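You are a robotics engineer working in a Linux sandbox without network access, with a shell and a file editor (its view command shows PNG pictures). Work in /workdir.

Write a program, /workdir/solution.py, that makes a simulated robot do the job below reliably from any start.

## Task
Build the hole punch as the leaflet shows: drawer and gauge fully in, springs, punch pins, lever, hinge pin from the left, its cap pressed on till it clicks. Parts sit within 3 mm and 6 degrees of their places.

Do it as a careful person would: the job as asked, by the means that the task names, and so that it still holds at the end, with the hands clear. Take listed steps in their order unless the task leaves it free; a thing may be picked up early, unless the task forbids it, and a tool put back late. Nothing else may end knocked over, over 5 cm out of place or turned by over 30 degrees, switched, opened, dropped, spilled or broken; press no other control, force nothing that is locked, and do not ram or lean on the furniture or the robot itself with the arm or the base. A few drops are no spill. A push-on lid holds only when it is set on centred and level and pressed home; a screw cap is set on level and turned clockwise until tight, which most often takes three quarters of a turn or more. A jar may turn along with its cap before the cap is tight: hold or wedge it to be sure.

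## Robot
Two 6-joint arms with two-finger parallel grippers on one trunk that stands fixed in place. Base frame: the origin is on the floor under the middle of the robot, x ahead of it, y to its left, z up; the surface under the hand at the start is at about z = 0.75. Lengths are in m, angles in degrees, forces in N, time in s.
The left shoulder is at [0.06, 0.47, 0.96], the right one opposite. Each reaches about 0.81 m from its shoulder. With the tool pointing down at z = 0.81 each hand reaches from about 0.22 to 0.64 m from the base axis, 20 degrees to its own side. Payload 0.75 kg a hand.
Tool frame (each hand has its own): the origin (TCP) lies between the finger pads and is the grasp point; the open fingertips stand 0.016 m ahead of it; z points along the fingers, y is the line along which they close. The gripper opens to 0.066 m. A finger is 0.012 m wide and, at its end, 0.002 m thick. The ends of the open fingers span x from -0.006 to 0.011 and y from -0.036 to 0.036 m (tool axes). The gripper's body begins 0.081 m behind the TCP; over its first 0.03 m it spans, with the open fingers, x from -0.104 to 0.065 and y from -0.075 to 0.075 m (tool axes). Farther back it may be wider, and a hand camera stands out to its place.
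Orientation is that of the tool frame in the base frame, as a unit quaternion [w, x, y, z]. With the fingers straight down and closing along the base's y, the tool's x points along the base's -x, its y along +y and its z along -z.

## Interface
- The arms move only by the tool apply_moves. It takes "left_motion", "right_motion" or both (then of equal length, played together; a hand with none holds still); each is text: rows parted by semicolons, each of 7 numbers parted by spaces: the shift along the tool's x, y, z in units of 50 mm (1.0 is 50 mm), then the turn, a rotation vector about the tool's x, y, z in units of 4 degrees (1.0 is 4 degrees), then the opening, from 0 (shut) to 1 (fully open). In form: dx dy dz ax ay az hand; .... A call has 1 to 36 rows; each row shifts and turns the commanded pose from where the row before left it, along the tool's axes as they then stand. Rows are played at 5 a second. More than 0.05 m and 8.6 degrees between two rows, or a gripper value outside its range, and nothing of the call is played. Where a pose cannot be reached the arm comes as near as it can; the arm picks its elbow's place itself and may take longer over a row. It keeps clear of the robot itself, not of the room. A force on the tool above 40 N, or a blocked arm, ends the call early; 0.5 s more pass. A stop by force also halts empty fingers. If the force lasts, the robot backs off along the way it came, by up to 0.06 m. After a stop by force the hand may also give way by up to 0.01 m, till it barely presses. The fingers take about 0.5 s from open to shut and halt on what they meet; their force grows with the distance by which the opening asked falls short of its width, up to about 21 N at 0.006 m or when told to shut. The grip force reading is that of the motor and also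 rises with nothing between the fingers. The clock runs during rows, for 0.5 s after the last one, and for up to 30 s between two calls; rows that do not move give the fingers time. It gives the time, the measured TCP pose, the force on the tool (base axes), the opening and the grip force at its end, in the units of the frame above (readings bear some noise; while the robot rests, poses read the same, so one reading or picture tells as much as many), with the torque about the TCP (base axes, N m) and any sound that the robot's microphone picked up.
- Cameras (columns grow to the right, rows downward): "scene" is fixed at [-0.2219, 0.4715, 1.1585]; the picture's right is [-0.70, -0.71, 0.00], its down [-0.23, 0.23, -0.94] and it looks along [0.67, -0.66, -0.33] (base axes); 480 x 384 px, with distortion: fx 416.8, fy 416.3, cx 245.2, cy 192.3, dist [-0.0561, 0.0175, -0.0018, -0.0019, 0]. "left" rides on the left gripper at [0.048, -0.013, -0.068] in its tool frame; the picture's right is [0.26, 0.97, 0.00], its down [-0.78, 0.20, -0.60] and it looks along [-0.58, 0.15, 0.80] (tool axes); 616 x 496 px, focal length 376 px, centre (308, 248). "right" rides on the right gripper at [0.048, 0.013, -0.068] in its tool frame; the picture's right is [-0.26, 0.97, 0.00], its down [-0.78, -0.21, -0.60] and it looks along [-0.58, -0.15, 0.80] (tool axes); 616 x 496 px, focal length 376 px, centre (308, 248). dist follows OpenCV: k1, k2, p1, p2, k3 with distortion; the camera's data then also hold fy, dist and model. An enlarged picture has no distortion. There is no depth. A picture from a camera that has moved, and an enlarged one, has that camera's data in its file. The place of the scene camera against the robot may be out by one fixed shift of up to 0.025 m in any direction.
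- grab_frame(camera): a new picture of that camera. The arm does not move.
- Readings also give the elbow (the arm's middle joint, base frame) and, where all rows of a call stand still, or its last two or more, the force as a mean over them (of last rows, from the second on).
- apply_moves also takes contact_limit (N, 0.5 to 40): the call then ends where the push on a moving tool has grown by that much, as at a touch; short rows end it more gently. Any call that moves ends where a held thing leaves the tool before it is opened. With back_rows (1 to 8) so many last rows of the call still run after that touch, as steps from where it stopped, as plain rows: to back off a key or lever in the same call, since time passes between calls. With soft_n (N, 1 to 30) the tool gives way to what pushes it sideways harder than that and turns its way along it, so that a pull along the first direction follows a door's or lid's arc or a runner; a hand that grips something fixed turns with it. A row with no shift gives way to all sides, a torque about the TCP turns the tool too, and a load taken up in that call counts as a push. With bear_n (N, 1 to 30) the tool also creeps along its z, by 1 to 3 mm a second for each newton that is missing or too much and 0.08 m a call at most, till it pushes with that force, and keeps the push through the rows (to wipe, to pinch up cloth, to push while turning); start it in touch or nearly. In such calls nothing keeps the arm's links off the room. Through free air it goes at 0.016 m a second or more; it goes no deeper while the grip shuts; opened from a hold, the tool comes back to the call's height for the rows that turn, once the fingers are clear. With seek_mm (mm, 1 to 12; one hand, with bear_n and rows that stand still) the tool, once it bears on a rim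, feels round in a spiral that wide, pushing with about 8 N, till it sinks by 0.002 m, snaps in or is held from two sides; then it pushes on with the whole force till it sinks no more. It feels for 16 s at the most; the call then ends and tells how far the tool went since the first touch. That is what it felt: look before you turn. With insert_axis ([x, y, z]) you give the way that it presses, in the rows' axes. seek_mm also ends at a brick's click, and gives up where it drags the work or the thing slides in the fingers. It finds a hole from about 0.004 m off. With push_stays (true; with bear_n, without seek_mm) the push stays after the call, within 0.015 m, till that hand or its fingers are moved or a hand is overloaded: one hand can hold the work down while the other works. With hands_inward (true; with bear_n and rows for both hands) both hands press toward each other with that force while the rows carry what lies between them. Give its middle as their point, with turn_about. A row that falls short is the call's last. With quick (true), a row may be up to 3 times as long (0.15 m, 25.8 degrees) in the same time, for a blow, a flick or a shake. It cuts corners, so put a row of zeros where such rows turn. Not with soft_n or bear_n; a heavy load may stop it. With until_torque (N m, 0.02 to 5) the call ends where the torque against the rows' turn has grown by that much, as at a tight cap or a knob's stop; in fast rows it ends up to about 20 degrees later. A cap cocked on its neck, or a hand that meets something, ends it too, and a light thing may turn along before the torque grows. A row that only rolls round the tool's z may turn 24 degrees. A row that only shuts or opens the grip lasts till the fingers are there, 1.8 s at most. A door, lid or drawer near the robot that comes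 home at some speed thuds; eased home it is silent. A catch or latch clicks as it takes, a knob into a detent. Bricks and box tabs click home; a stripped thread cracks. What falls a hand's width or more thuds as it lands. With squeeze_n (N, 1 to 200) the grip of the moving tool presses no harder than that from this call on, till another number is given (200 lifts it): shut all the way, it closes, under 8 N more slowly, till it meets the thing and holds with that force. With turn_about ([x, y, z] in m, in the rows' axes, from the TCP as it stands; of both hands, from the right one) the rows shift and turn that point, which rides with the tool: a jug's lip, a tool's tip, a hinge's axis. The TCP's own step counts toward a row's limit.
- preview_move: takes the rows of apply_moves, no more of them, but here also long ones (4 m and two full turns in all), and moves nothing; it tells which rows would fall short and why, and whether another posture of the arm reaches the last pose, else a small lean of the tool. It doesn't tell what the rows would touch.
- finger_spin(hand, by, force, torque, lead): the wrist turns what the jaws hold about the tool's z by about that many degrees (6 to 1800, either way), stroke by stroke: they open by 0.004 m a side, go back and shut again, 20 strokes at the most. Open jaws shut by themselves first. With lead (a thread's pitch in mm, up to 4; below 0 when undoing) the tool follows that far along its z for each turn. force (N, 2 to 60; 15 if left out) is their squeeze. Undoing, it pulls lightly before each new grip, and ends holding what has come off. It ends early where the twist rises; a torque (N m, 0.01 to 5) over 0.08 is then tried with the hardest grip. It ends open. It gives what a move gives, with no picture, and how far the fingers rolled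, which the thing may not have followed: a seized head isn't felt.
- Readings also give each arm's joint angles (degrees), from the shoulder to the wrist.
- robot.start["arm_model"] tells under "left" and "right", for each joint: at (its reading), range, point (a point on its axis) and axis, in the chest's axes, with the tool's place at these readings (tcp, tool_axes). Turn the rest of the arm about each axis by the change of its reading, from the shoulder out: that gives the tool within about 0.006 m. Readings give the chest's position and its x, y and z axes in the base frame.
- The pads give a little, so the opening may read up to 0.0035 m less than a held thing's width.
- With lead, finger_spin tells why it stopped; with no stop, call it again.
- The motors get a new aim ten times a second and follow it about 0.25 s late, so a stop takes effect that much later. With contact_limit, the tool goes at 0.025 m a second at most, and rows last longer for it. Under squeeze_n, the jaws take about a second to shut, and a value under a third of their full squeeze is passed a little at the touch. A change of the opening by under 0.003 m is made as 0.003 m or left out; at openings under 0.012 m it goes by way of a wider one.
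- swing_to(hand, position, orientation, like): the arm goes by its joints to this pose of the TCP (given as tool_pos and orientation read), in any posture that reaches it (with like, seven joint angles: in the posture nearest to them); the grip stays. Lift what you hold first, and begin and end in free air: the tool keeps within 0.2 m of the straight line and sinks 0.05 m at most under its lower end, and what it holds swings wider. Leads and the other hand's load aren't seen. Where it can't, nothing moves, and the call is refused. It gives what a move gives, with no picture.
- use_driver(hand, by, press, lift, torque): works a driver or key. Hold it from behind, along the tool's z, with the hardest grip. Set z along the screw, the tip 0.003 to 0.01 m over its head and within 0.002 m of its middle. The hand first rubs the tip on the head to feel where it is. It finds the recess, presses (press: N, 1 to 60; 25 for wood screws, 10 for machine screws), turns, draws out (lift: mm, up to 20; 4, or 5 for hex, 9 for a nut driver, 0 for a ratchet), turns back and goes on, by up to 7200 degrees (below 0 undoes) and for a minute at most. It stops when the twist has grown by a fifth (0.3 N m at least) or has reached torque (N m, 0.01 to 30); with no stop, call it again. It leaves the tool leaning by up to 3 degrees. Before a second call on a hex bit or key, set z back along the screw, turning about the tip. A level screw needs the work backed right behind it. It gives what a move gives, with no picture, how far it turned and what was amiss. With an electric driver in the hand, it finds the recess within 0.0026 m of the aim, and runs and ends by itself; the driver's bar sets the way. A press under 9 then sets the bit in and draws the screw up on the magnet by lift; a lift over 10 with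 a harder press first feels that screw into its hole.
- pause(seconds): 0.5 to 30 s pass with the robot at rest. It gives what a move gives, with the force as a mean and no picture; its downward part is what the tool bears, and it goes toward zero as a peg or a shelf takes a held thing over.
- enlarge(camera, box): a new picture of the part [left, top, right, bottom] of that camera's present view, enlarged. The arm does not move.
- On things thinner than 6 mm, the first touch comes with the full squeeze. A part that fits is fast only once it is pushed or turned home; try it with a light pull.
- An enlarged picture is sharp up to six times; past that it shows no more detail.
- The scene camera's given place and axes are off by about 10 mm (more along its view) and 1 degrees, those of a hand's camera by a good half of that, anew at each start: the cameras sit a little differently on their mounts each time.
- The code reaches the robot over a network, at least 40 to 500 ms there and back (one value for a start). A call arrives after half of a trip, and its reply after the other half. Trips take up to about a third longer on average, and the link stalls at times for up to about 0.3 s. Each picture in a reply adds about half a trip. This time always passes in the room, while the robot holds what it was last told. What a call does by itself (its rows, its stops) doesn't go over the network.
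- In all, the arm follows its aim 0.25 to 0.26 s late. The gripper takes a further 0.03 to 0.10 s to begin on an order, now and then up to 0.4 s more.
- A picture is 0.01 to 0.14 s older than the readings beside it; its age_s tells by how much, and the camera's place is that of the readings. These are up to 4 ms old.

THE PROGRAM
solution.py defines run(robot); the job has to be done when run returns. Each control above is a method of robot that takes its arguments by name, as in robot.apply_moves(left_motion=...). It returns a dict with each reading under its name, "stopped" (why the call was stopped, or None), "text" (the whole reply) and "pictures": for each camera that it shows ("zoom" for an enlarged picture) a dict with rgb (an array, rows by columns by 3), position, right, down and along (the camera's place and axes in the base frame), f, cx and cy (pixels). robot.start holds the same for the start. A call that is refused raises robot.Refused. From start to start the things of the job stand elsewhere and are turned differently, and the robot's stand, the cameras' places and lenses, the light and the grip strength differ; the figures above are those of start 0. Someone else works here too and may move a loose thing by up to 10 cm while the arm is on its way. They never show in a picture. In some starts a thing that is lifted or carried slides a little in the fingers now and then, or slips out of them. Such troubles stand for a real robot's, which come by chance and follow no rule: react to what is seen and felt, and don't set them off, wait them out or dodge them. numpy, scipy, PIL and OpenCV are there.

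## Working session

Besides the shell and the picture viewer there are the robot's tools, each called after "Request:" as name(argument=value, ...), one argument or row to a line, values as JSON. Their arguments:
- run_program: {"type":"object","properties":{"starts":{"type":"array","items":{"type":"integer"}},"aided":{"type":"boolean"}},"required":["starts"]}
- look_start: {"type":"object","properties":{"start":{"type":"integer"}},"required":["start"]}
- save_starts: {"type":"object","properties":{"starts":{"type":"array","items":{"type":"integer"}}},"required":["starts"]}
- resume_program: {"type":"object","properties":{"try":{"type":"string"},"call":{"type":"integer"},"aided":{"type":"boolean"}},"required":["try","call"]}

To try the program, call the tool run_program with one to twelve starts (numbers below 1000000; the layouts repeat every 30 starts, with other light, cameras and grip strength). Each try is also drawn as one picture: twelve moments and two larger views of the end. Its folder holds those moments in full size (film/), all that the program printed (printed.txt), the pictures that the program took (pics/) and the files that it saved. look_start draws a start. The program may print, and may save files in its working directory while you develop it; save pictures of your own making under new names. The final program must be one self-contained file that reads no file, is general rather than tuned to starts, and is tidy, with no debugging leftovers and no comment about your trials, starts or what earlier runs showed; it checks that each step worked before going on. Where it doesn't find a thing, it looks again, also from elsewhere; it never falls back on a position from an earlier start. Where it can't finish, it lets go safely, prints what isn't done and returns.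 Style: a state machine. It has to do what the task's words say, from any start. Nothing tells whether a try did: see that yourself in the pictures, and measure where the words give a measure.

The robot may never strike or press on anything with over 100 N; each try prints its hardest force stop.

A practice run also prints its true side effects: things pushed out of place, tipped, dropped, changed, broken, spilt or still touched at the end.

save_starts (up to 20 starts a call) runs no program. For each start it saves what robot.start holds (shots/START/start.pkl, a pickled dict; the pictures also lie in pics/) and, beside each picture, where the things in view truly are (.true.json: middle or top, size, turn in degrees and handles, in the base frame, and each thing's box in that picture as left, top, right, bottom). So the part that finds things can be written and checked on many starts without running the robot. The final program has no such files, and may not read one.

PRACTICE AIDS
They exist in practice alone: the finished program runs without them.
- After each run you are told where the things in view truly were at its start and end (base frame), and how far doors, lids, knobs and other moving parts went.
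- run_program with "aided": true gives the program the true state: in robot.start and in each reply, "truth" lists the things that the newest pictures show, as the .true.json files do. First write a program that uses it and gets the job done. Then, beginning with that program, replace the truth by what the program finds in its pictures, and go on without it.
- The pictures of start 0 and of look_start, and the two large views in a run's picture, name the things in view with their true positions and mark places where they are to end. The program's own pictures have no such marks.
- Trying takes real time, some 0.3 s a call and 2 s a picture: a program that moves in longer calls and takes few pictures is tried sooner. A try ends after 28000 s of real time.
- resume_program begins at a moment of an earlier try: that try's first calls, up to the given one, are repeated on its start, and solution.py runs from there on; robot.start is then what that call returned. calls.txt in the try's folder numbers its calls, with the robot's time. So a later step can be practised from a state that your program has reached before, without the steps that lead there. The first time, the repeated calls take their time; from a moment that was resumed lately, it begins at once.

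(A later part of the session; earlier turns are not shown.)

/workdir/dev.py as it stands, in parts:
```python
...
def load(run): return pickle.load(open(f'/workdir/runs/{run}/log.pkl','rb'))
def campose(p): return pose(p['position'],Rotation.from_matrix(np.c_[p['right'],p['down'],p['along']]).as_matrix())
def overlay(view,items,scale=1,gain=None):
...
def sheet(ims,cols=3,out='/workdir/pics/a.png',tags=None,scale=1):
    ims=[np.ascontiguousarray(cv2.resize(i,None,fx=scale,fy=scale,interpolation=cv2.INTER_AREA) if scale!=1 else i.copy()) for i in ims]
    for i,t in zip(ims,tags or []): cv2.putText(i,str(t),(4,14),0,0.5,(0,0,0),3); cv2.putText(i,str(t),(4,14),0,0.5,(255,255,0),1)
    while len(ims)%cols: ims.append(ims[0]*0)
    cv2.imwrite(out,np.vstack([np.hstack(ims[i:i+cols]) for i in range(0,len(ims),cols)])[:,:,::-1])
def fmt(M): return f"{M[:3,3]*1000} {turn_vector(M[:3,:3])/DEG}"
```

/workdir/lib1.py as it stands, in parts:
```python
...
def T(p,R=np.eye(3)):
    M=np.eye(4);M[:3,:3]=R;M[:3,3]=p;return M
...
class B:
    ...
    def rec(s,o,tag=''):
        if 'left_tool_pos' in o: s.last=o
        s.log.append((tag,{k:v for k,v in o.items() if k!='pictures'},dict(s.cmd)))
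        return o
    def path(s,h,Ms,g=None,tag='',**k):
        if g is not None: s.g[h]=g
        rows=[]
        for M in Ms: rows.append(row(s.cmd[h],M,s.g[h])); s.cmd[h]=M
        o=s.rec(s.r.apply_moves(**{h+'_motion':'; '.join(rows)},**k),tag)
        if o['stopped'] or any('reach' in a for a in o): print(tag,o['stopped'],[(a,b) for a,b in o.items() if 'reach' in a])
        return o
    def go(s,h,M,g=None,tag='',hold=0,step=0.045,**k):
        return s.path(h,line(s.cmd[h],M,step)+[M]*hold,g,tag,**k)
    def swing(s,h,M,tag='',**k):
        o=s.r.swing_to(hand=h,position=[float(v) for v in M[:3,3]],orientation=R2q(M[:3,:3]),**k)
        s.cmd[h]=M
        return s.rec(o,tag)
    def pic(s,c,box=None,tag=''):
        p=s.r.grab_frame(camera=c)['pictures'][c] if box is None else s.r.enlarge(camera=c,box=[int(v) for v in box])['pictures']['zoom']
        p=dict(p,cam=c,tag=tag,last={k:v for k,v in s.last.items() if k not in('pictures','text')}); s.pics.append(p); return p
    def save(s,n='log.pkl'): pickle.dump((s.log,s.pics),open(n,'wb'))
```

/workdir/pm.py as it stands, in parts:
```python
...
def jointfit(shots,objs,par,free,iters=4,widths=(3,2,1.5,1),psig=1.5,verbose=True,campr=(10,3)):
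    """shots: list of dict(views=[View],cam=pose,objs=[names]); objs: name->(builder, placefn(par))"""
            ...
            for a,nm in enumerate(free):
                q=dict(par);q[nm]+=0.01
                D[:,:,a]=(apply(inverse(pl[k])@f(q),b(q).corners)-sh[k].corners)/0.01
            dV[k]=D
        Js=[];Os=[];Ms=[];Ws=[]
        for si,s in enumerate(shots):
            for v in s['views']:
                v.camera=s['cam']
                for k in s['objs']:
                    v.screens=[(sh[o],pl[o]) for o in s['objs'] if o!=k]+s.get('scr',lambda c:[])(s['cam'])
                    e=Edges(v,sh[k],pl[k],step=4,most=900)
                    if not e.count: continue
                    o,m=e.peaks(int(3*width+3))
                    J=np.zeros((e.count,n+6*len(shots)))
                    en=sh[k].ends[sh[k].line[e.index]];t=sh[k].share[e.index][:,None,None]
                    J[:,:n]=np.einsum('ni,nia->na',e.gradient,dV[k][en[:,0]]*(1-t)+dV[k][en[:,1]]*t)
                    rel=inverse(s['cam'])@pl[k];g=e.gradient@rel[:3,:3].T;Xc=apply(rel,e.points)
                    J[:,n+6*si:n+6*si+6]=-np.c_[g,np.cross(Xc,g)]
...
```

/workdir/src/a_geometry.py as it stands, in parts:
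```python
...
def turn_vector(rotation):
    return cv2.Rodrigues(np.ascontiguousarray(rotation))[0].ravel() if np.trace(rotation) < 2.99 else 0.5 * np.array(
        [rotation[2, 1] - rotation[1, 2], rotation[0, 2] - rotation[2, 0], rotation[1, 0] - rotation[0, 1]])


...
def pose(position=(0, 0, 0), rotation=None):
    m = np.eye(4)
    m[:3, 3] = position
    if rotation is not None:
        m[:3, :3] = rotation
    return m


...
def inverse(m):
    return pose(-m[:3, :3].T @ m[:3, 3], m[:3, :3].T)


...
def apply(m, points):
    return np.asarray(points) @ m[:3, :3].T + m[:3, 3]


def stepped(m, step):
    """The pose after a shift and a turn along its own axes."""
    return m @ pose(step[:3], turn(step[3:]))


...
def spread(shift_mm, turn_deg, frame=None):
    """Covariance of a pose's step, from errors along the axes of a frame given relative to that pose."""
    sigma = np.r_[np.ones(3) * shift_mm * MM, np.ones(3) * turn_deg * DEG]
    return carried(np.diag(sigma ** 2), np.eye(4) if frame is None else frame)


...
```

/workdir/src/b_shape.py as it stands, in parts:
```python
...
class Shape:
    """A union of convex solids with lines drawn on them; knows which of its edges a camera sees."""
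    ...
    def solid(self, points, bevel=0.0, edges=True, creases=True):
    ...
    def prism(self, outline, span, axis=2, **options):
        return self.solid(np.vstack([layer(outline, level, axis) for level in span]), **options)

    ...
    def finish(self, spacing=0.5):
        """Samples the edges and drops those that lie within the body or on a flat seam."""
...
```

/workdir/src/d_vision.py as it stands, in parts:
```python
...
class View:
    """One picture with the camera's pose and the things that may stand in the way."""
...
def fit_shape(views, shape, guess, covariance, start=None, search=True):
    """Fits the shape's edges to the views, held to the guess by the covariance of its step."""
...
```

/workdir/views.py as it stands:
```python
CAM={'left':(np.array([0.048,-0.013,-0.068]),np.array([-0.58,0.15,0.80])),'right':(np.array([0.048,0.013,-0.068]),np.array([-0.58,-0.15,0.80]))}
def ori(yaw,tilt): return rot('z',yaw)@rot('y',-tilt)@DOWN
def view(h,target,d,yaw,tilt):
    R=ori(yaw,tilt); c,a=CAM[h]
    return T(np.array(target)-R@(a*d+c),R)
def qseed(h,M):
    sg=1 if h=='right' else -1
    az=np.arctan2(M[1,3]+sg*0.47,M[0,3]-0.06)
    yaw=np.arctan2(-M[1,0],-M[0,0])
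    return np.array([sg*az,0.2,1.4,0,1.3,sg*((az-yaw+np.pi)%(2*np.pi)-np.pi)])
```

View /workdir/pics/a.png

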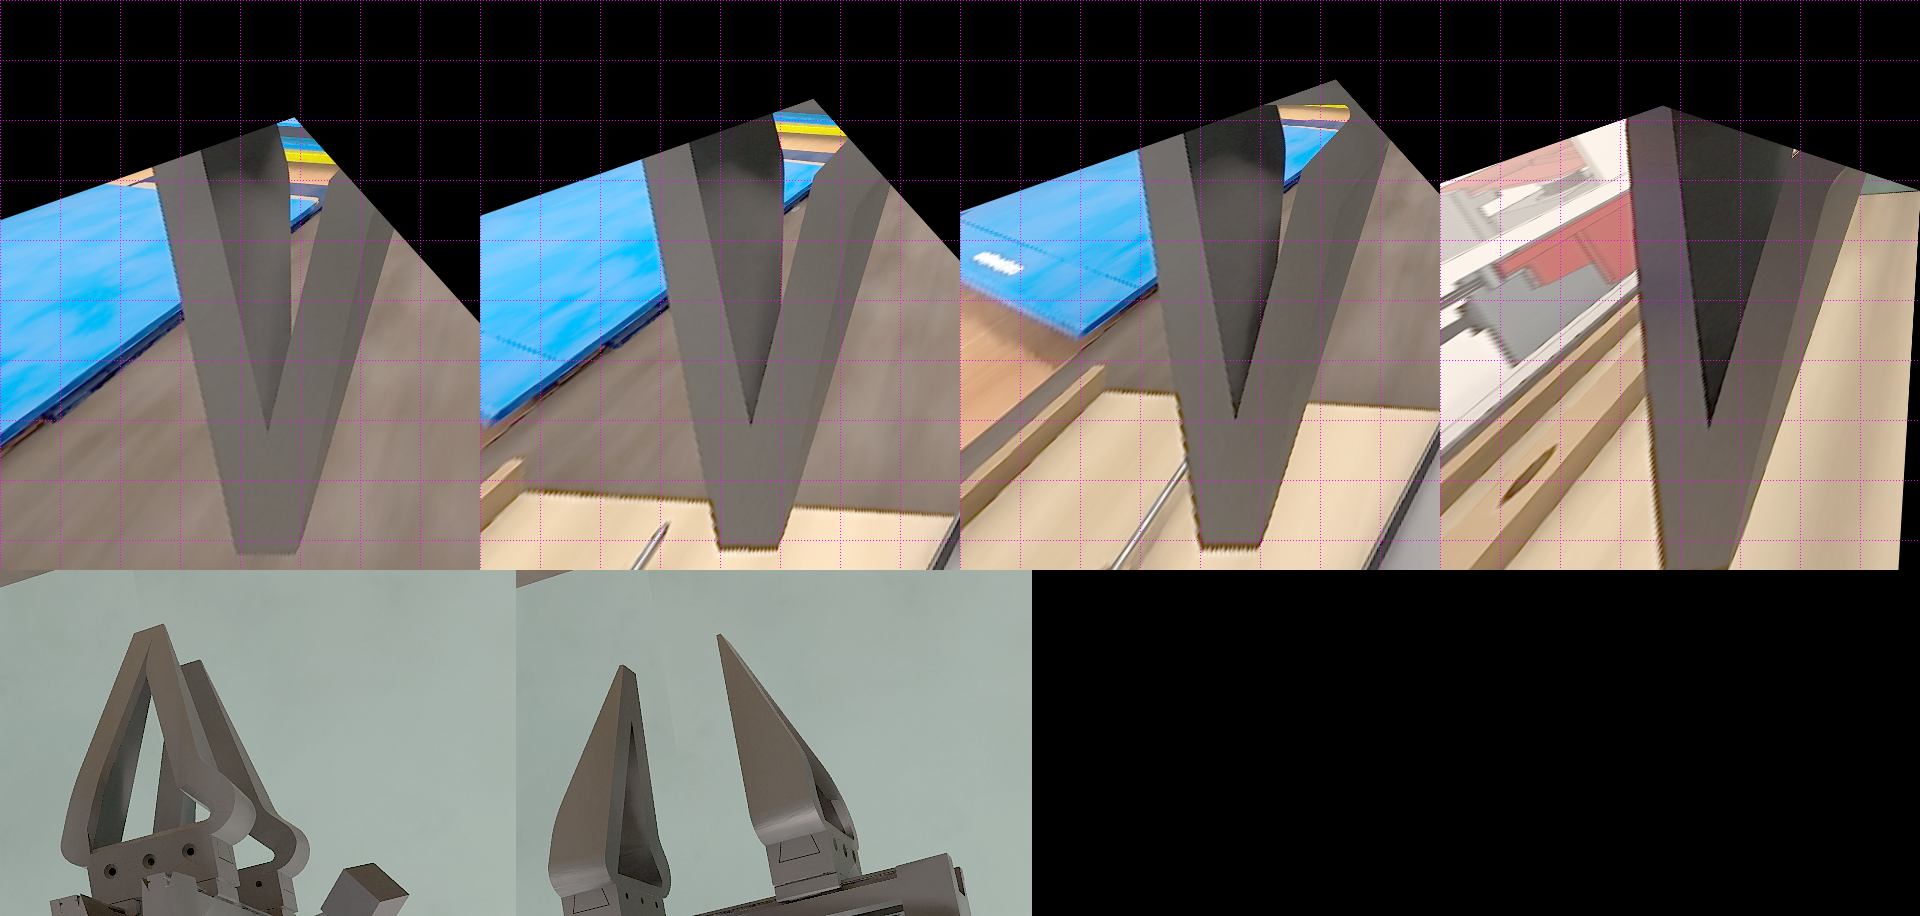

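```bash
cd /workdir; cat >> pm.py <<'E'
def m_finger(p,k):
    s=Shape()
    def sec(z,x0,x1,t=None):
        t=p['t0']+p['ts']*(16-z) if t is None else t
        return [(x,k*(y+p['yo']),z) for x in(x0,x1) for y in(0,t)]
    back=lambda z:p['xa']-p['sa']*(16-z);front=lambda z:p['xb']+p['sb']*(16-z)
    zh=p['zh'];xh=p['xh']
    s.solid(sec(16,back(16),front(16))+sec(zh,back(zh),front(zh)))
    s.solid(sec(zh,back(zh),xh)+sec(-42,back(-42),xh-p['sa']*(zh+42)))
    s.solid(sec(zh,xh,front(zh))+sec(p['zk'],xh+p['sb']*(zh-p['zk']),front(p['zk'])))
    return s
def m_knee(p,k):
    s=Shape()
    f=p['xb']+p['sb']*(16-p['zk']);t=p['t0']+p['ts']*(16-p['zk'])
    s.prism([(f,p['zk']),(p['kx'],p['kz']),(p['kx']+2,p['kz']-5),(p['kx']-3,p['kz']-12),(f-4,p['kz']-12),(f-7,p['zk'])],(0,k*p['kt']),axis=1)
    b=p['xa']-p['sa']*58
    s.prism([(b,-42),(b+8,-42),(b+6,-62),(b-3,-62),(b-4,-55)],(0,k*p['kt']),axis=1)
    s.box((-16,22),(0,k*p['kt']),(-81,-57))
    return s
def tool(l,h): 
    q=l[h+'_orientation'];return pose(l[h+'_tool_pos'],Rotation.from_quat(q[1:]+q[:1]).as_matrix())
E
cat > f3.py <<'E'
from pm import *
_,P=load('007_start0')
par=dict(t0=2,ts=0.33,yo=0,xa=-3.5,xb=6.5,sa=0.215,sb=0.25,zh=-4,xh=1.3,zk=-38,kx=29,kz=-49,kt=22)
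objs={};shots=[]
def fing(g):
    n=[]
    for k in(-1,1):
        nm=f'f{k}_{g}';objs[nm]=((lambda p,k=k:m_finger(p,k)),(lambda p,k=k,g=g:pose([0,k*g/2,0])));n.append(nm)
    return n
def both(g):
    s=Shape()
    for k in(-1,1):
        f=m_finger(par,k);o=len(s.corners);s.corners=np.vstack([s.corners,f.corners+[0,k*g/2,0]])
        s.solids+=[np.c_[q[:,:3],q[:,3]-q[:,1]*k*g/2] for q in f.solids];s.lines+=[(l[0]+o,l[1]+o)+l[2:] for l in f.lines]
    return s.finish()
F=both(0.066);given=[]
for s in range(30):
    st=pickle.load(open(f'shots/{s}/start.pkl','rb'))
    for h in HANDS:
        C=inverse(tool(st,h))@campose(st['pictures'][h]);v=View(st['pictures'][h],C)
        r=fit_shape([v],F,np.eye(4),spread(3,0.7,C))
        given.append((h,C));shots.append(dict(views=[v],cam=inverse(r.pose)@C,objs=fing(0.066),sup=r.support))
print(np.round([s['sup'] for s in shots],2))
for i in range(5): shots.append(dict(views=[View(P[i])],cam=shots[1]['cam'],objs=fing(P[i]['last']['right_finger_gap'])))
free=['t0','ts','xa','xb','sa','sb','zh','xh']
par=jointfit(shots,objs,par,free,widths=(3,2,1.5,1),psig=0.5,campr=(4,1))
print({k:round(v,3) for k,v in par.items()})
for h in HANDS:
    D=np.array([np.r_[(s['cam'][:3,3]-C[:3,3])*1000,turn_vector(s['cam'][:3,:3]@C[:3,:3].T)/DEG] for s,(hh,C) in zip(shots,given) if hh==h])
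    print(h,'true-given mean',D.mean(0),'sd',D.std(0))
    for nm,A in(('true',[s['cam'] for s,(hh,C) in zip(shots,given) if hh==h]),('given',[C for hh,C in given if hh==h])):
        D=np.array([np.r_[c[:3,3]*1000,turn_vector(c[:3,:3]@A[0][:3,:3].T)/DEG] for c in A]);print(nm,D.mean(0),D.std(0))
for s in shots[60:]: print(fmt(s['cam']))
ims=[]
for k in(0,62,64):
    s=shots[k];v=s['views'][0];g=float(s['objs'][0].split('_')[1]);v.screens=[]
    ims.append(overlay(v,[(both(g),np.eye(4))]+[(m_knee(par,k).finish(),pose([0,k*g/2,0])) for k in(-1,1)],1,0.5))
for i in(6,7,10):
    p=P[i];H=tool(p['last'],'left');v=View(p,inverse(H)@campose(p));F=both(0.033)
    if i==7: v.camera=last
    else:
        v0=View(P[6 if i==6 else 9],v.camera)
        best=max((fit_shape([v0],F,np.eye(4),spread(12,3),start=pose([a*0.015,b*0.015,c*0.015])) for a in(-1,0,1) for b in(-1,0,1) for c in(-2,-1,0,1,2)),key=lambda r:r.support)
        last=v.camera=inverse(best.pose)@v.camera;print(best.support,fmt(best.pose))
    ims.append(overlay(v,[(F,np.eye(4))]+[(m_knee(par,k).finish(),pose([0,k*0.033/2,0])) for k in(-1,1)],1,0.5))
sheet(ims,3)
E
time python3 f3.py
```

```text
[0.43 0.42 0.27 0.44 0.36 0.33 0.39 0.48 0.37 0.31 0.47 0.44 0.35 0.46 0.29 0.45 0.39 0.47 0.26 0.34 0.35 0.44 0.32 0.3  0.25 0.42 0.24 0.43 0.41 0.32 0.36 0.46 0.37
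 0.44 0.37 0.52 0.37 0.36 0.36 0.37 0.37 0.46 0.33 0.51 0.34 0.46 0.41 0.43 0.41 0.34 0.3  0.43 0.39 0.41 0.39 0.43 0.38 0.33 0.41 0.43]
support 0.386 t0=2.44 ts=0.31 xa=-4.58(±0.3) xb=6.95(±0.3) sa=0.19 sb=0.25 zh=0.04 xh=1.67
{'t0': np.float64(2.436), 'ts': np.float64(0.31), 'yo': 0, 'xa': np.float64(-4.584), 'xb': np.float64(6.949), 'sa': np.float64(0.186), 'sb': np.float64(0.247), 'zh': np.float64(0.036), 'xh': np.float64(1.67), 'zk': -38, 'kx': 29, 'kz': -49, 'kt': 22}
left true-given mean [ 0.281  0.462 -0.482  0.682 -0.396 -0.081] sd [3.092 2.8   2.768 0.993 0.581 0.884]
true [ 47.633 -12.076 -68.327   0.924   0.817   0.454] [2.88  3.073 2.952 0.997 0.568 0.878]
given [ 47.352 -12.538 -67.845   0.06   -0.05   -0.051] [1.116 0.917 1.199 0.068 0.056 0.059]
right true-given mean [ 0.197 -0.83   0.096 -0.846 -0.144 -0.096] sd [2.848 3.326 2.28  1.044 0.79  0.787]
true [ 47.642  11.733 -68.113   1.066   0.456   1.021] [2.872 3.339 2.255 1.018 0.788 0.785]
given [ 47.445  12.563 -68.209   0.04    0.019  -0.033] [0.84  0.806 0.128 0.066 0.058 0.067]
[ 45.176   9.87  -70.456] [-27.883 -31.751 100.379]
[ 44.002   9.457 -69.972] [-27.329 -31.204 100.175]
[ 44.787  10.502 -70.628] [-27.488 -32.12  100.31 ]
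[ 43.84    9.71  -69.554] [-27.16  -31.872  99.813]
[ 43.732  10.016 -70.141] [-27.027 -31.869 100.018]
0.6151017406202758 [-0.341  8.855 -8.841] [-3.062  0.395 -2.223]
0.47807653981686143 [-3.375  1.47   7.662] [-4.998  1.256  2.249]
real	0m12.971s
user	0m19.812s
sys	0m1.251s
```

View /workdir/pics/a.png

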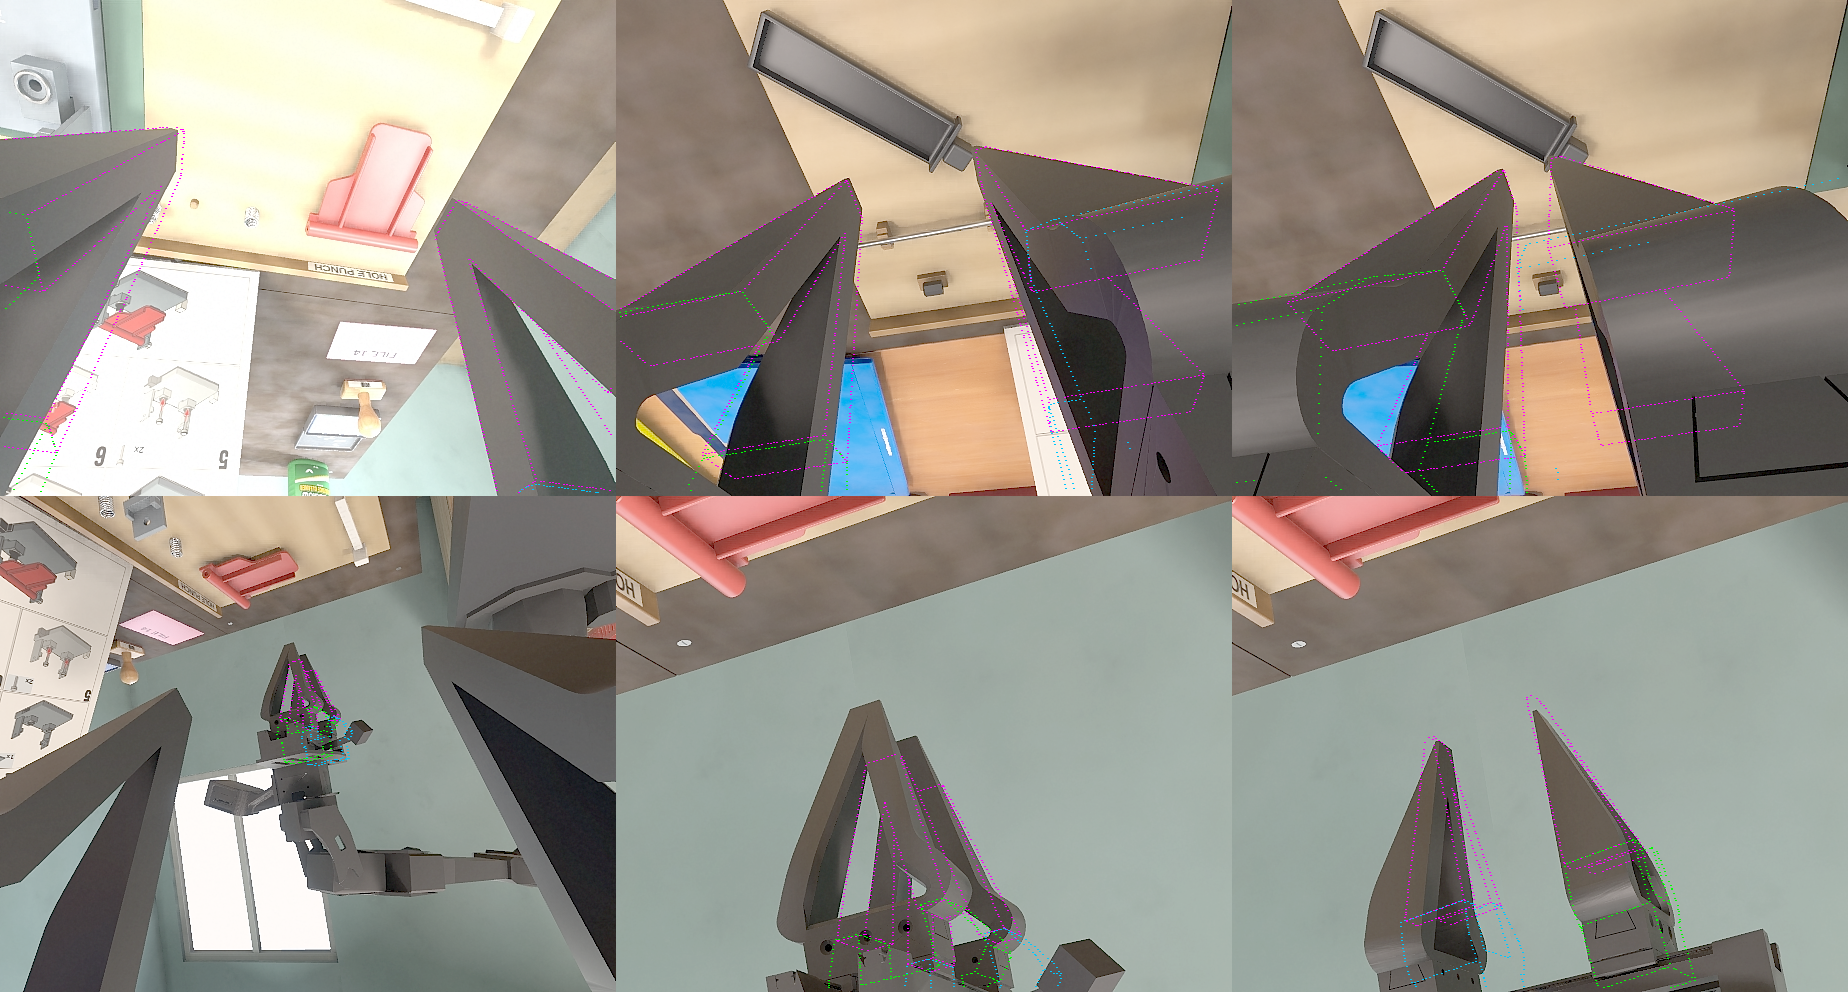

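```bash
cd /workdir; cat > f4.py <<'E'
from pm import *
from scipy.optimize import least_squares
_,P=load('007_start0')
C0=inverse(tool(P[0]['last'],'right'))@campose(P[0])
obs=[(66,-1,0,178,192),(66,-1,1,191,221),(66,-1,2,162,249),(66,1,0,422,130),(66,1,1,424,166),(66,1,2,453,186),
(33,-1,0,234,179),(33,-1,1,246,208),(33,-1,2,223,237),(33,1,0,358,146),(33,1,1,359,178),(33,1,2,372,201),(12,-1,0,271,170),(12,-1,1,279,200),(12,-1,2,265,226),(12,1,0,313,160)]
def res(x):
    C=stepped(C0,x[9:15]*[MM,MM,MM,DEG,DEG,DEG]);v=View(P[0],C) if 0 else None;r=[]
    for g,k,i,u,w in obs:
        X_=x[3*i:3*i+3]*[1,k,1]+[0,k*g/2,0];l=apply(inverse(C),X_*MM);r+=list(l[:2]/l[2]*376+[307.5,247.5]-[u,w])
    r+=list(x[9:12]/3)+list(x[12:15]/0.5)+[(x[2]-16)*5,(x[5]-16)*5]
    return np.array(r)
s=least_squares(res,np.r_[6,0,16,-4,0,16,1,0,-2,np.zeros(6)]);print(s.x,np.abs(s.fun).max(), fmt(stepped(C0,s.x[9:15]*[MM,MM,MM,DEG,DEG,DEG])))
ims=[(255*(P[i]['rgb']/255.)**0.45).astype(np.uint8) for i in(3,5)]
ims.append(cv2.resize((255*(P[1]['rgb'][110:265,180:373]/255.)**0.45).astype(np.uint8),(616,496),interpolation=cv2.INTER_CUBIC))
sheet(ims,3)
E
python3 f4.py
```

```text
[ 8.692 -0.099 16.105 -0.342 -0.189 15.923  2.997  1.38  -1.926  1.608  3.41  -5.29  -0.186 -0.657 -0.024] 3.005276744958394 [ 46.943  15.294 -74.452] [-25.288 -34.024 100.929]
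```

View /workdir/pics/a.png

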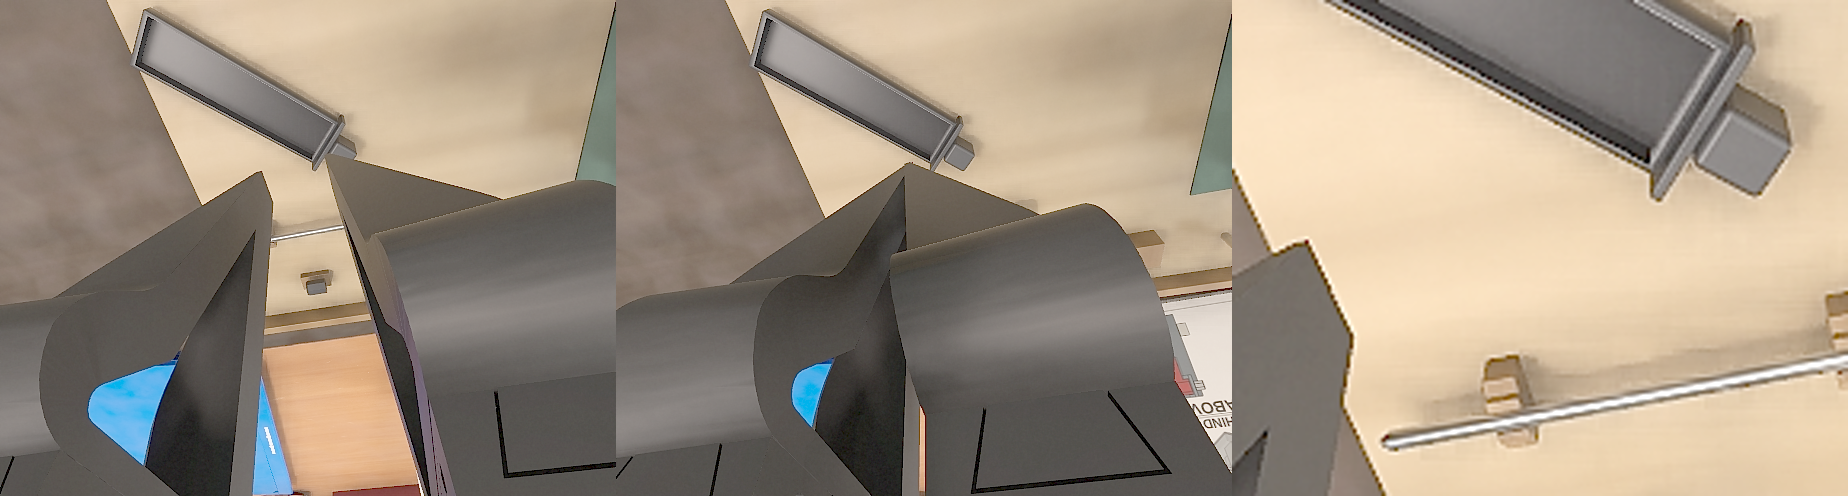

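```bash
cd /workdir; python3 - <<'E'
s=open('pm.py').read()
s=s.replace("for k in s['objs']:\n                    v.screens=[(sh[o],pl[o]) for o in s['objs'] if o!=k]","for k in getattr(v,'objs',s['objs']):\n                    v.screens=[(sh[o],pl[o]) for o in getattr(v,'objs',s['objs']) if o!=k]")
a=s.index('def m_finger');b=s.index('def tool')
s=s[:a]+'''def m_finger(p,k):
    s=Shape()
    def sec(z,x0,x1,t=None):
        t=p['t0']+p['ts']/100*(16-z) if t is None else t
        return [(x,k*y,z) for x in(x0,x1) for y in(p['yo']+p['ys']/100*(16-z),t)]
    back=lambda z:p['xa']-p['sa']/100*(16-z);front=lambda z:p['xb']+p['sb']/100*(16-z)
    zh=p['zh'];xh=p['xh']
    s.solid(sec(16,back(16),front(16))+sec(zh,back(zh),front(zh)))
    s.solid(sec(zh,back(zh),xh)+sec(-56,back(-56),xh-p['sa']/100*(zh+56)))
    zk=p['zk']
    s.solid(sec(zh,xh,front(zh))+sec(zk,xh+p['sb']/100*(zh-zk),front(zk)))
    prof=[(front(zk),zk)]+[(p['kx']+p['kr']*np.cos(a),p['kz']+p['kr']*np.sin(a)) for a in np.radians([55,35,15,-5,-25,-45,-65,-90])]+[(front(zk)-7,zk-1)]
    s.solid([(x,k*y,z) for x,z in prof for y in(p['yo']+p['ys']/100*(16-z),p['t0']+p['ts']/100*(16-z))],creases=False)
    s.box((p['bx0'],p['bx1']),(k*p['by0'],k*p['by1']),(-81,p['bz']),edges=False)
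    return s
'''+s[b:]
open('pm.py','w').write(s)
s=open('f3.py').read()
s=s.replace("par=dict(t0=2,ts=0.33,yo=0,xa=-3.5,xb=6.5,sa=0.215,sb=0.25,zh=-4,xh=1.3,zk=-38,kx=29,kz=-49,kt=22)","par=dict(t0=1.5,ts=34,yo=-0.1,ys=7,xa=-2,xb=7,sa=21.5,sb=25,zh=-2,xh=2.0,zk=-38,kx=24,kz=-55,kr=9,bx0=-14,bx1=24,by0=6,by1=24,bz=-60)")
s=s.replace("for i in range(5): shots.append(dict(views=[View(P[i])],cam=shots[1]['cam'],objs=fing(P[i]['last']['right_finger_gap'])))","""vs=[View(P[i]) for i in range(5)]
for i,v in enumerate(vs): v.objs=fing(P[i]['last']['right_finger_gap'])
shots.append(dict(views=vs,cam=shots[1]['cam'],objs=None))""")
s=s.replace("free=['t0','ts','xa','xb','sa','sb','zh','xh']","free=['t0','ts','xa','xb','sa','sb','zh','xh','yo','ys','kx','kz','kr','zk']").replace("widths=(3,2,1.5,1),psig=0.5,campr=(4,1)","widths=(8,6,4,3,2,1.5,1),psig=2,campr=(3,0.6)").replace("round(v,3)","round(float(v),2)")
s=s.replace("""for k in(0,62,64):
    s=shots[k];v=s['views'][0];g=float(s['objs'][0].split('_')[1]);v.screens=[]""","""for v,g in((shots[0]['views'][0],0.066),(vs[2],0.033),(vs[4],0.012)):
    v.screens=[]""").replace("+[(m_knee(par,k).finish(),pose([0,k*g/2,0])) for k in(-1,1)]","").replace("+[(m_knee(par,k).finish(),pose([0,k*0.033/2,0])) for k in(-1,1)]","")
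open('f3.py','w').write(s)
E
time python3 f3.py
```

```text
[0.45 0.4  0.31 0.4  0.34 0.27 0.21 0.4  0.34 0.41 0.37 0.39 0.32 0.38 0.49 0.39 0.47 0.45 0.3  0.47 0.35 0.47 0.18 0.46 0.48 0.37 0.2  0.46 0.45 0.22 0.34 0.49 0.34
 0.36 0.39 0.41 0.42 0.44 0.34 0.35 0.4  0.44 0.36 0.42 0.46 0.4  0.35 0.4  0.4  0.24 0.37 0.25 0.34 0.35 0.38 0.4  0.4  0.46 0.39 0.47]
support 0.523 t0=3.33 ts=32.47 xa=-1.93(±0.4) xb=8.13(±0.4) sa=29.88 sb=23.67 zh=-2.38 xh=2.67(±0.4) yo=0.65 ys=8.06 kx=17.97(±0.4) kz=-52.20 kr=13.18 zk=-36.56
{'t0': 3.33, 'ts': 32.47, 'yo': 0.65, 'ys': 8.06, 'xa': -1.93, 'xb': 8.13, 'sa': 29.88, 'sb': 23.67, 'zh': -2.38, 'xh': 2.67, 'zk': -36.56, 'kx': 17.97, 'kz': -52.2, 'kr': 13.18, 'bx0': -14.0, 'bx1': 24.0, 'by0': 6.0, 'by1': 24.0, 'bz': -60.0}
left true-given mean [ 0.656 -0.209  2.082  0.101 -0.977  0.041] sd [3.402 3.095 3.612 0.522 0.875 0.777]
true [ 48.008 -12.747 -65.762   0.432   0.812   0.107] [3.332 3.077 3.753 0.531 0.885 0.787]
given [ 47.352 -12.538 -67.845   0.06   -0.05   -0.051] [1.116 0.917 1.199 0.068 0.056 0.059]
right true-given mean [ 2.553 -0.05   0.634 -0.116 -0.969 -0.32 ] sd [2.954 3.07  4.379 0.574 1.018 0.63 ]
true [ 49.998  12.512 -67.575   0.196   1.023  -0.12 ] [2.88  2.92  4.329 0.603 1.03  0.652]
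given [ 47.445  12.563 -68.209   0.04    0.019  -0.033] [0.84  0.806 0.128 0.066 0.058 0.067]
[ 49.545  14.241 -77.934] [-26.833 -33.961 100.665]
0.6594931329787803 [-5.46   6.833 11.22 ] [-3.854  2.466  0.836]
0.5795948079699095 [-8.049  0.112  5.789] [-0.275  5.88   0.806]
real	0m17.114s
user	0m25.204s
sys	0m1.300s
```

View /workdir/pics/a.png

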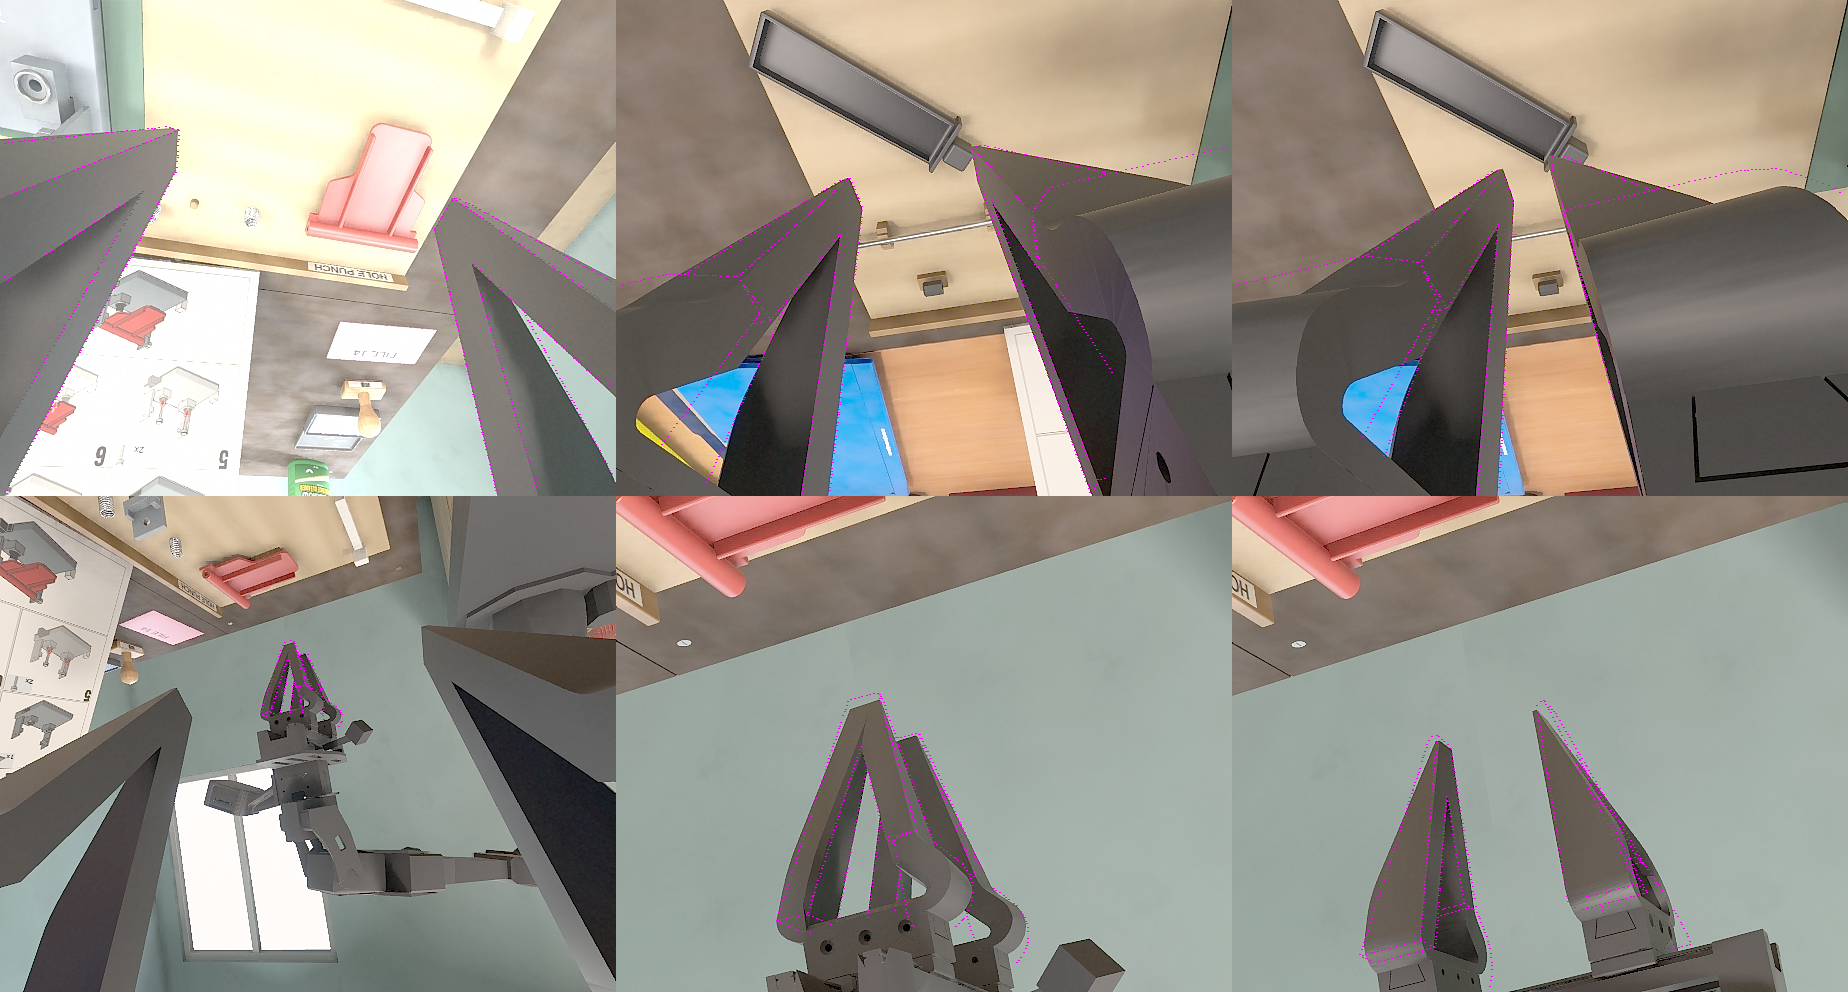

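```bash
cd /workdir; cat > e5.py <<'E'
def run(robot):
    b=B(robot)
    b.swing('left',T([0.30,0.2,0.86],ori(-90,-5)))
    b.swing('right',T([0.30,-0.3,0.86],ori(90,-5)))
    for h in('left','right'):
        for g in (1,0.6,0.3,0.1):
            b.path(h,[b.cmd[h]]*4,g=g); b.pic(h,tag=f'own'); 
        b.path(h,[b.cmd[h]]*3,g=0.5)
    b.path('right',[b.cmd['right']]*3,g=1)
    b.go('left',T([0.30,0.2,0.95],ori(-90,-5)));b.go('right',T([0.30,-0.3,0.95],ori(90,-5)))
    b.swing('right',view('right',[0.36,0.12,1.0],0.30,80,50))
    for yaw in (0,-45,-90,60):
        b.swing('left',T([0.36,0.12,0.95],ori(yaw,0))); b.rec(robot.pause(seconds=1))
        b.pic('right',[208,100,408,261],tag=f'out')
        if yaw in(0,-90,60): b.pic('right',tag='wide')
    b.save()
E
cat lib1.py views.py e5.py > solution.py
```

```text
(no output)
```

Request:
run_program(
  starts=[3,4,10],
)

```text
start 3: the program ran to its end; ended at 59 s after 39 calls; force stops 0; side effects: none; picture: runs/008_start3/film.png
truly, at the start (base frame, m): chip drawer middle [0.266, -0.257, 0.771], turned -94.0 degrees; paper gauge middle [0.28, 0.324, 0.769], turned 106.0 degrees; return spring middle [0.43, 0.06, 0.771], turned 113.0 degrees; punch pin middle [0.472, -0.195, 0.783], turned 51.0 degrees; return spring middle [0.444, 0.113, 0.771], turned 89.0 degrees; punch pin middle [0.437, -0.225, 0.783], turned -90.0 degrees; punch lever middle [0.379, 0.225, 0.779], turned -90.0 degrees; hinge pin middle [0.384, -0.316, 0.774], turned 0.0 degrees; pin cap middle [0.44, -0.328, 0.774], turned -157.0 degrees; punch base middle [0.325, -0.05, 0.806], turned -90.0 degrees; punch parts board middle [0.345, -0.05, 0.765], turned -90.0 degrees; punch leaflet middle [0.605, -0.069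, 0.883], turned -87.0 degrees; index card middle [0.61, 0.32, 0.751], turned -87.0 degrees
truly, at the end (base frame, m): chip drawer middle [0.266, -0.257, 0.771], turned -94.0 degrees; paper gauge middle [0.28, 0.324, 0.769], turned 106.0 degrees; return spring middle [0.43, 0.06, 0.771], turned 113.0 degrees; punch pin middle [0.472, -0.195, 0.783], turned 51.0 degrees; return spring middle [0.444, 0.113, 0.771], turned 89.0 degrees; punch pin middle [0.437, -0.225, 0.783], turned -90.0 degrees; punch lever middle [0.379, 0.225, 0.779], turned -90.0 degrees; hinge pin middle [0.384, -0.316, 0.774], turned 0.0 degrees; pin cap middle [0.44, -0.328, 0.774], turned -157.0 degrees; punch base middle [0.325, -0.05, 0.806], turned -90.0 degrees; punch parts board middle [0.345, -0.05, 0.765], turned -90.0 degrees; punch leaflet middle [0.605, -0.069, 0.883], turned -87.0 degrees; index card middle [0.61, 0.32, 0.751], turned -87.0 degrees; rubber stamp middle [0.71, 0.33, 0.789], turned -85.0 degrees

start 4: the program ran to its end; ended at 46 s after 39 calls; force stops 0; side effects: none; picture: runs/008_start4/film.png
truly, at the start (base frame, m): chip drawer middle [0.344, -0.339, 0.771], turned -109.0 degrees; paper gauge middle [0.293, 0.213, 0.773], turned -90.0 degrees; return spring middle [0.487, 0.031, 0.771], turned -100.0 degrees; punch pin middle [0.491, -0.111, 0.783], turned -127.0 degrees; return spring middle [0.516, 0.16, 0.771], turned -47.0 degrees; punch pin middle [0.473, -0.214, 0.783], turned 175.0 degrees; punch lever middle [0.429, 0.225, 0.779], turned -90.0 degrees; hinge pin middle [0.434, -0.316, 0.774], turned 0.0 degrees; pin cap middle [0.49, -0.328, 0.774], turned -157.0 degrees; punch base middle [0.375, -0.05, 0.806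], turned -90.0 degrees; punch parts board middle [0.395, -0.05, 0.765], turned -90.0 degrees; punch leaflet middle [0.654, -0.076, 0.883], turned -90.0 degrees
truly, at the end (base frame, m): chip drawer middle [0.344, -0.339, 0.771], turned -109.0 degrees; paper gauge middle [0.293, 0.213, 0.773], turned -90.0 degrees; return spring middle [0.487, 0.031, 0.771], turned -100.0 degrees; punch pin middle [0.491, -0.111, 0.783], turned -127.0 degrees; return spring middle [0.516, 0.16, 0.771], turned -47.0 degrees; punch pin middle [0.473, -0.214, 0.783], turned 175.0 degrees; punch lever middle [0.429, 0.225, 0.779], turned -90.0 degrees; hinge pin middle [0.434, -0.316, 0.774], turned 0.0 degrees; pin cap middle [0.49, -0.328, 0.774], turned -157.0 degrees; punch base middle [0.375, -0.05, 0.806], turned -90.0 degrees; punch parts board middle [0.395, -0.05, 0.765], turned -90.0 degrees; punch leaflet middle [0.654, -0.076, 0.883], turned -90.0 degrees; index card middle [0.66, 0.32, 0.751], turned -87.0 degrees

start 10: the program ran to its end; ended at 41 s after 39 calls; force stops 0; side effects: none; picture: runs/008_start10/film.png
truly, at the start (base frame, m): chip drawer middle [0.296, -0.316, 0.771], turned -93.0 degrees; paper gauge middle [0.299, 0.247, 0.773], turned -77.0 degrees; return spring middle [0.5, 0.098, 0.771], turned 113.0 degrees; punch pin middle [0.517, -0.089, 0.783], turned 38.0 degrees; return spring middle [0.51, 0.206, 0.771], turned -35.0 degrees; punch pin middle [0.472, -0.148, 0.783], turned 93.0 degrees; punch lever middle [0.429, 0.275, 0.779], turned -90.0 degrees; hinge pin middle [0.434, -0.266, 0.774], turned 0.0 degrees; pin cap middle [0.49, -0.278, 0.774], turned -157.0 degrees; punch base middle [0.375,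 0.0, 0.806], turned -90.0 degrees; punch parts board middle [0.395, 0.0, 0.765], turned -90.0 degrees; punch leaflet middle [0.663, 0.021, 0.883], turned -94.0 degrees; stationery drawer middle [0.364, 0.05, 0.637], slid to 0.0 (shut 0.0, open 0.27); index card middle [0.66, 0.37, 0.751], turned -87.0 degrees
truly, at the end (base frame, m): chip drawer middle [0.296, -0.316, 0.771], turned -93.0 degrees; paper gauge middle [0.299, 0.247, 0.773], turned -77.0 degrees; return spring middle [0.5, 0.098, 0.771], turned 113.0 degrees; punch pin middle [0.517, -0.089, 0.783], turned 38.0 degrees; return spring middle [0.51, 0.206, 0.771], turned -35.0 degrees; punch pin middle [0.472, -0.148, 0.783], turned 93.0 degrees; punch lever middle [0.429, 0.275, 0.779], turned -90.0 degrees; hinge pin middle [0.434, -0.266, 0.774], turned 0.0 degrees; punch base middle [0.375, 0.0, 0.806], turned -90.0 degrees; punch parts board middle [0.395, 0.0, 0.765], turned -90.0 degrees; stationery drawer middle [0.364, 0.05, 0.637], slid to 0.0 (shut 0.0, open 0.27); punch leaflet middle [0.663, 0.021, 0.883], turned -94.0 degrees; index card middle [0.66, 0.37, 0.751], turned -87.0 degrees
truly, parts that move: stationery drawer slides from 0 (shut) to 270 (open) mm: 0 at the start, 0 to 0 on the way, 0 at the end
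```

```bash
cd /workdir; cat > f5.py <<'E'
from pm import *
par={'t0': 2, 'ts': 34, 'yo': 0.3, 'ys': 8, 'xa': -2.5, 'xb': 7, 'sa': 29, 'sb': 24, 'zh': -2.4, 'xh': 2.2, 'zk': -40, 'kx': 22, 'kz': -55, 'kr': 8.5, 'bx0': -14.0, 'bx1': 24.0, 'by0': 6.0, 'by1': 24.0, 'bz': -60.0}
objs={};shots=[]
def fing(g):
    n=[]
    for k in(-1,1):
        nm=f'f{k}_{g}';objs[nm]=((lambda p,k=k:m_finger(p,k)),(lambda p,k=k,g=g:pose([0,k*g/2,0])));n.append(nm)
    return n
def both(g):
    s=Shape()
    for k in(-1,1):
        f=m_finger(par,k);o=len(s.corners);s.corners=np.vstack([s.corners,f.corners+[0,k*g/2,0]])
        s.solids+=[np.c_[q[:,:3],q[:,3]-q[:,1]*k*g/2] for q in f.solids];s.lines+=[(l[0]+o,l[1]+o)+l[2:] for l in f.lines]
    return s.finish()
F=both(0.066);given=[];outs=[]
for s in (3,4,10):
    _,P=load(f'008_start{s}')
    for h,PP in(('left',P[:4]),('right',P[4:8])):
        C=inverse(tool(PP[0]['last'],h))@campose(PP[0]);vs=[View(p,C) for p in PP]
        r=fit_shape(vs[:1],F,np.eye(4),spread(3,0.7,C))
        for v,p in zip(vs,PP): v.objs=fing(p['last'][h+'_finger_gap'])
        given.append((h,C));shots.append(dict(views=vs,cam=inverse(r.pose)@C,objs=None,sup=r.support))
    for p in P[8:]:
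        if p['tag']!='out': continue
        g=p['last']['left_finger_gap'];F2=both(g)
        H=tool(p['last'],'left');v=View(p,inverse(H)@campose(p))
        best=max((fit_shape([v],F2,np.eye(4),spread(15,3),start=pose([a*0.012,b*0.012,c*0.012])) for a in(-1,0,1) for b in(-1,0,1) for c in(-1,0,1)),key=lambda r:r.support)
        if best.support>0.5: outs.append(dict(views=[v],cam=inverse(best.pose)@v.camera,objs=fing(g),sup=best.support))
for s in range(30):
    st=pickle.load(open(f'shots/{s}/start.pkl','rb'))
    for h in HANDS:
        C=inverse(tool(st,h))@campose(st['pictures'][h]);v=View(st['pictures'][h],C)
        r=fit_shape([v],F,np.eye(4),spread(3,0.7,C))
        given.append((h,C));shots.append(dict(views=[v],cam=inverse(r.pose)@C,objs=fing(0.066),sup=r.support))
print(np.round([s['sup'] for s in outs],2))
free=['t0','ts','xa','xb','sa','sb','zh','xh','yo','ys','kx','kz','kr','zk']
par=jointfit(shots[:6]+outs,objs,par,free,widths=(6,4,3,2,2,1.5,1,1),psig=2,campr=(6,2))
F=both(0.066)
for s,(h,C) in list(zip(shots,given))[6:]:
    v=s['views'][0];v.camera=C;v.screens=[];r=fit_shape([v],F,np.eye(4),spread(3,0.7,C));s['cam']=inverse(r.pose)@C;s['sup']=r.support
print(np.round([s['sup'] for s in shots[6:]],2))
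print({k:round(float(v),2) for k,v in par.items()})
for h in HANDS:
    D=np.array([np.r_[(s['cam'][:3,3]-C[:3,3])*1000,turn_vector(s['cam'][:3,:3]@C[:3,:3].T)/DEG] for s,(hh,C) in zip(shots,given) if hh==h])
    print(h,'true-given mean',D.mean(0),'sd',D.std(0));print(D[:3])
ims=[]
for v,g in [(v,float(v.objs[0].split('_')[1])) for v in shots[1]['views'][1:]]+[(s['views'][0],0.033) for s in outs[:3]]:
    v.screens=[]
    ims.append(overlay(v,[(both(g),np.eye(4))],1,0.5))
sheet(ims,3)
E
time python3 f5.py
```

```text
[0.51 0.59 0.61]
support 0.601 t0=1.87 ts=43.55 xa=-0.08(±0.9) xb=9.85(±0.9) sa=38.02(±0.4) sb=17.15(±0.4) zh=-1.73 xh=3.28(±0.9) yo=0.08 ys=9.74 kx=15.76(±0.9) kz=-48.84 kr=8.51 zk=-38.30
[0.82 0.72 0.39 0.72 0.61 0.3  0.69 0.76 0.66 0.74 0.71 0.71 0.4  0.73 0.43 0.76 0.77 0.81 0.37 0.85 0.65 0.87 0.22 0.88 0.86 0.51 0.26 0.8  0.74 0.83 0.72 0.86 0.66
 0.75 0.65 0.77 0.72 0.75 0.7  0.8  0.79 0.85 0.66 0.8  0.82 0.77 0.43 0.76 0.78 0.39 0.79 0.33 0.66 0.69 0.69 0.74 0.74 0.8  0.78 0.86]
{'t0': 1.87, 'ts': 43.55, 'yo': 0.08, 'ys': 9.74, 'xa': -0.08, 'xb': 9.85, 'sa': 38.02, 'sb': 17.15, 'zh': -1.73, 'xh': 3.28, 'zk': -38.3, 'kx': 15.76, 'kz': -48.84, 'kr': 8.51, 'bx0': -14.0, 'bx1': 24.0, 'by0': 6.0, 'by1': 24.0, 'bz': -60.0}
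left true-given mean [-0.235  0.694 -2.106  0.023  1.277 -0.042] sd [3.471 3.246 5.774 0.358 0.441 0.384]
[[ -3.544   6.058   1.57   -0.363   1.94    0.598]
 [  3.265  -1.212  -8.759   0.125   0.596   0.281]
 [  3.969   3.685 -10.365  -0.227   1.618  -0.275]]
right true-given mean [ 0.368 -0.571 -1.319  0.086  1.266 -0.055] sd [3.493 2.964 4.742 0.413 0.424 0.42 ]
[[-1.724 -3.948 -3.92   0.304  1.345  0.182]
 [-3.214 -4.002  2.866  1.63   0.788 -1.145]
 [-3.212  1.863  2.026  0.186  1.394 -0.275]]
real	0m36.618s
user	1m5.471s
sys	0m2.749s
```

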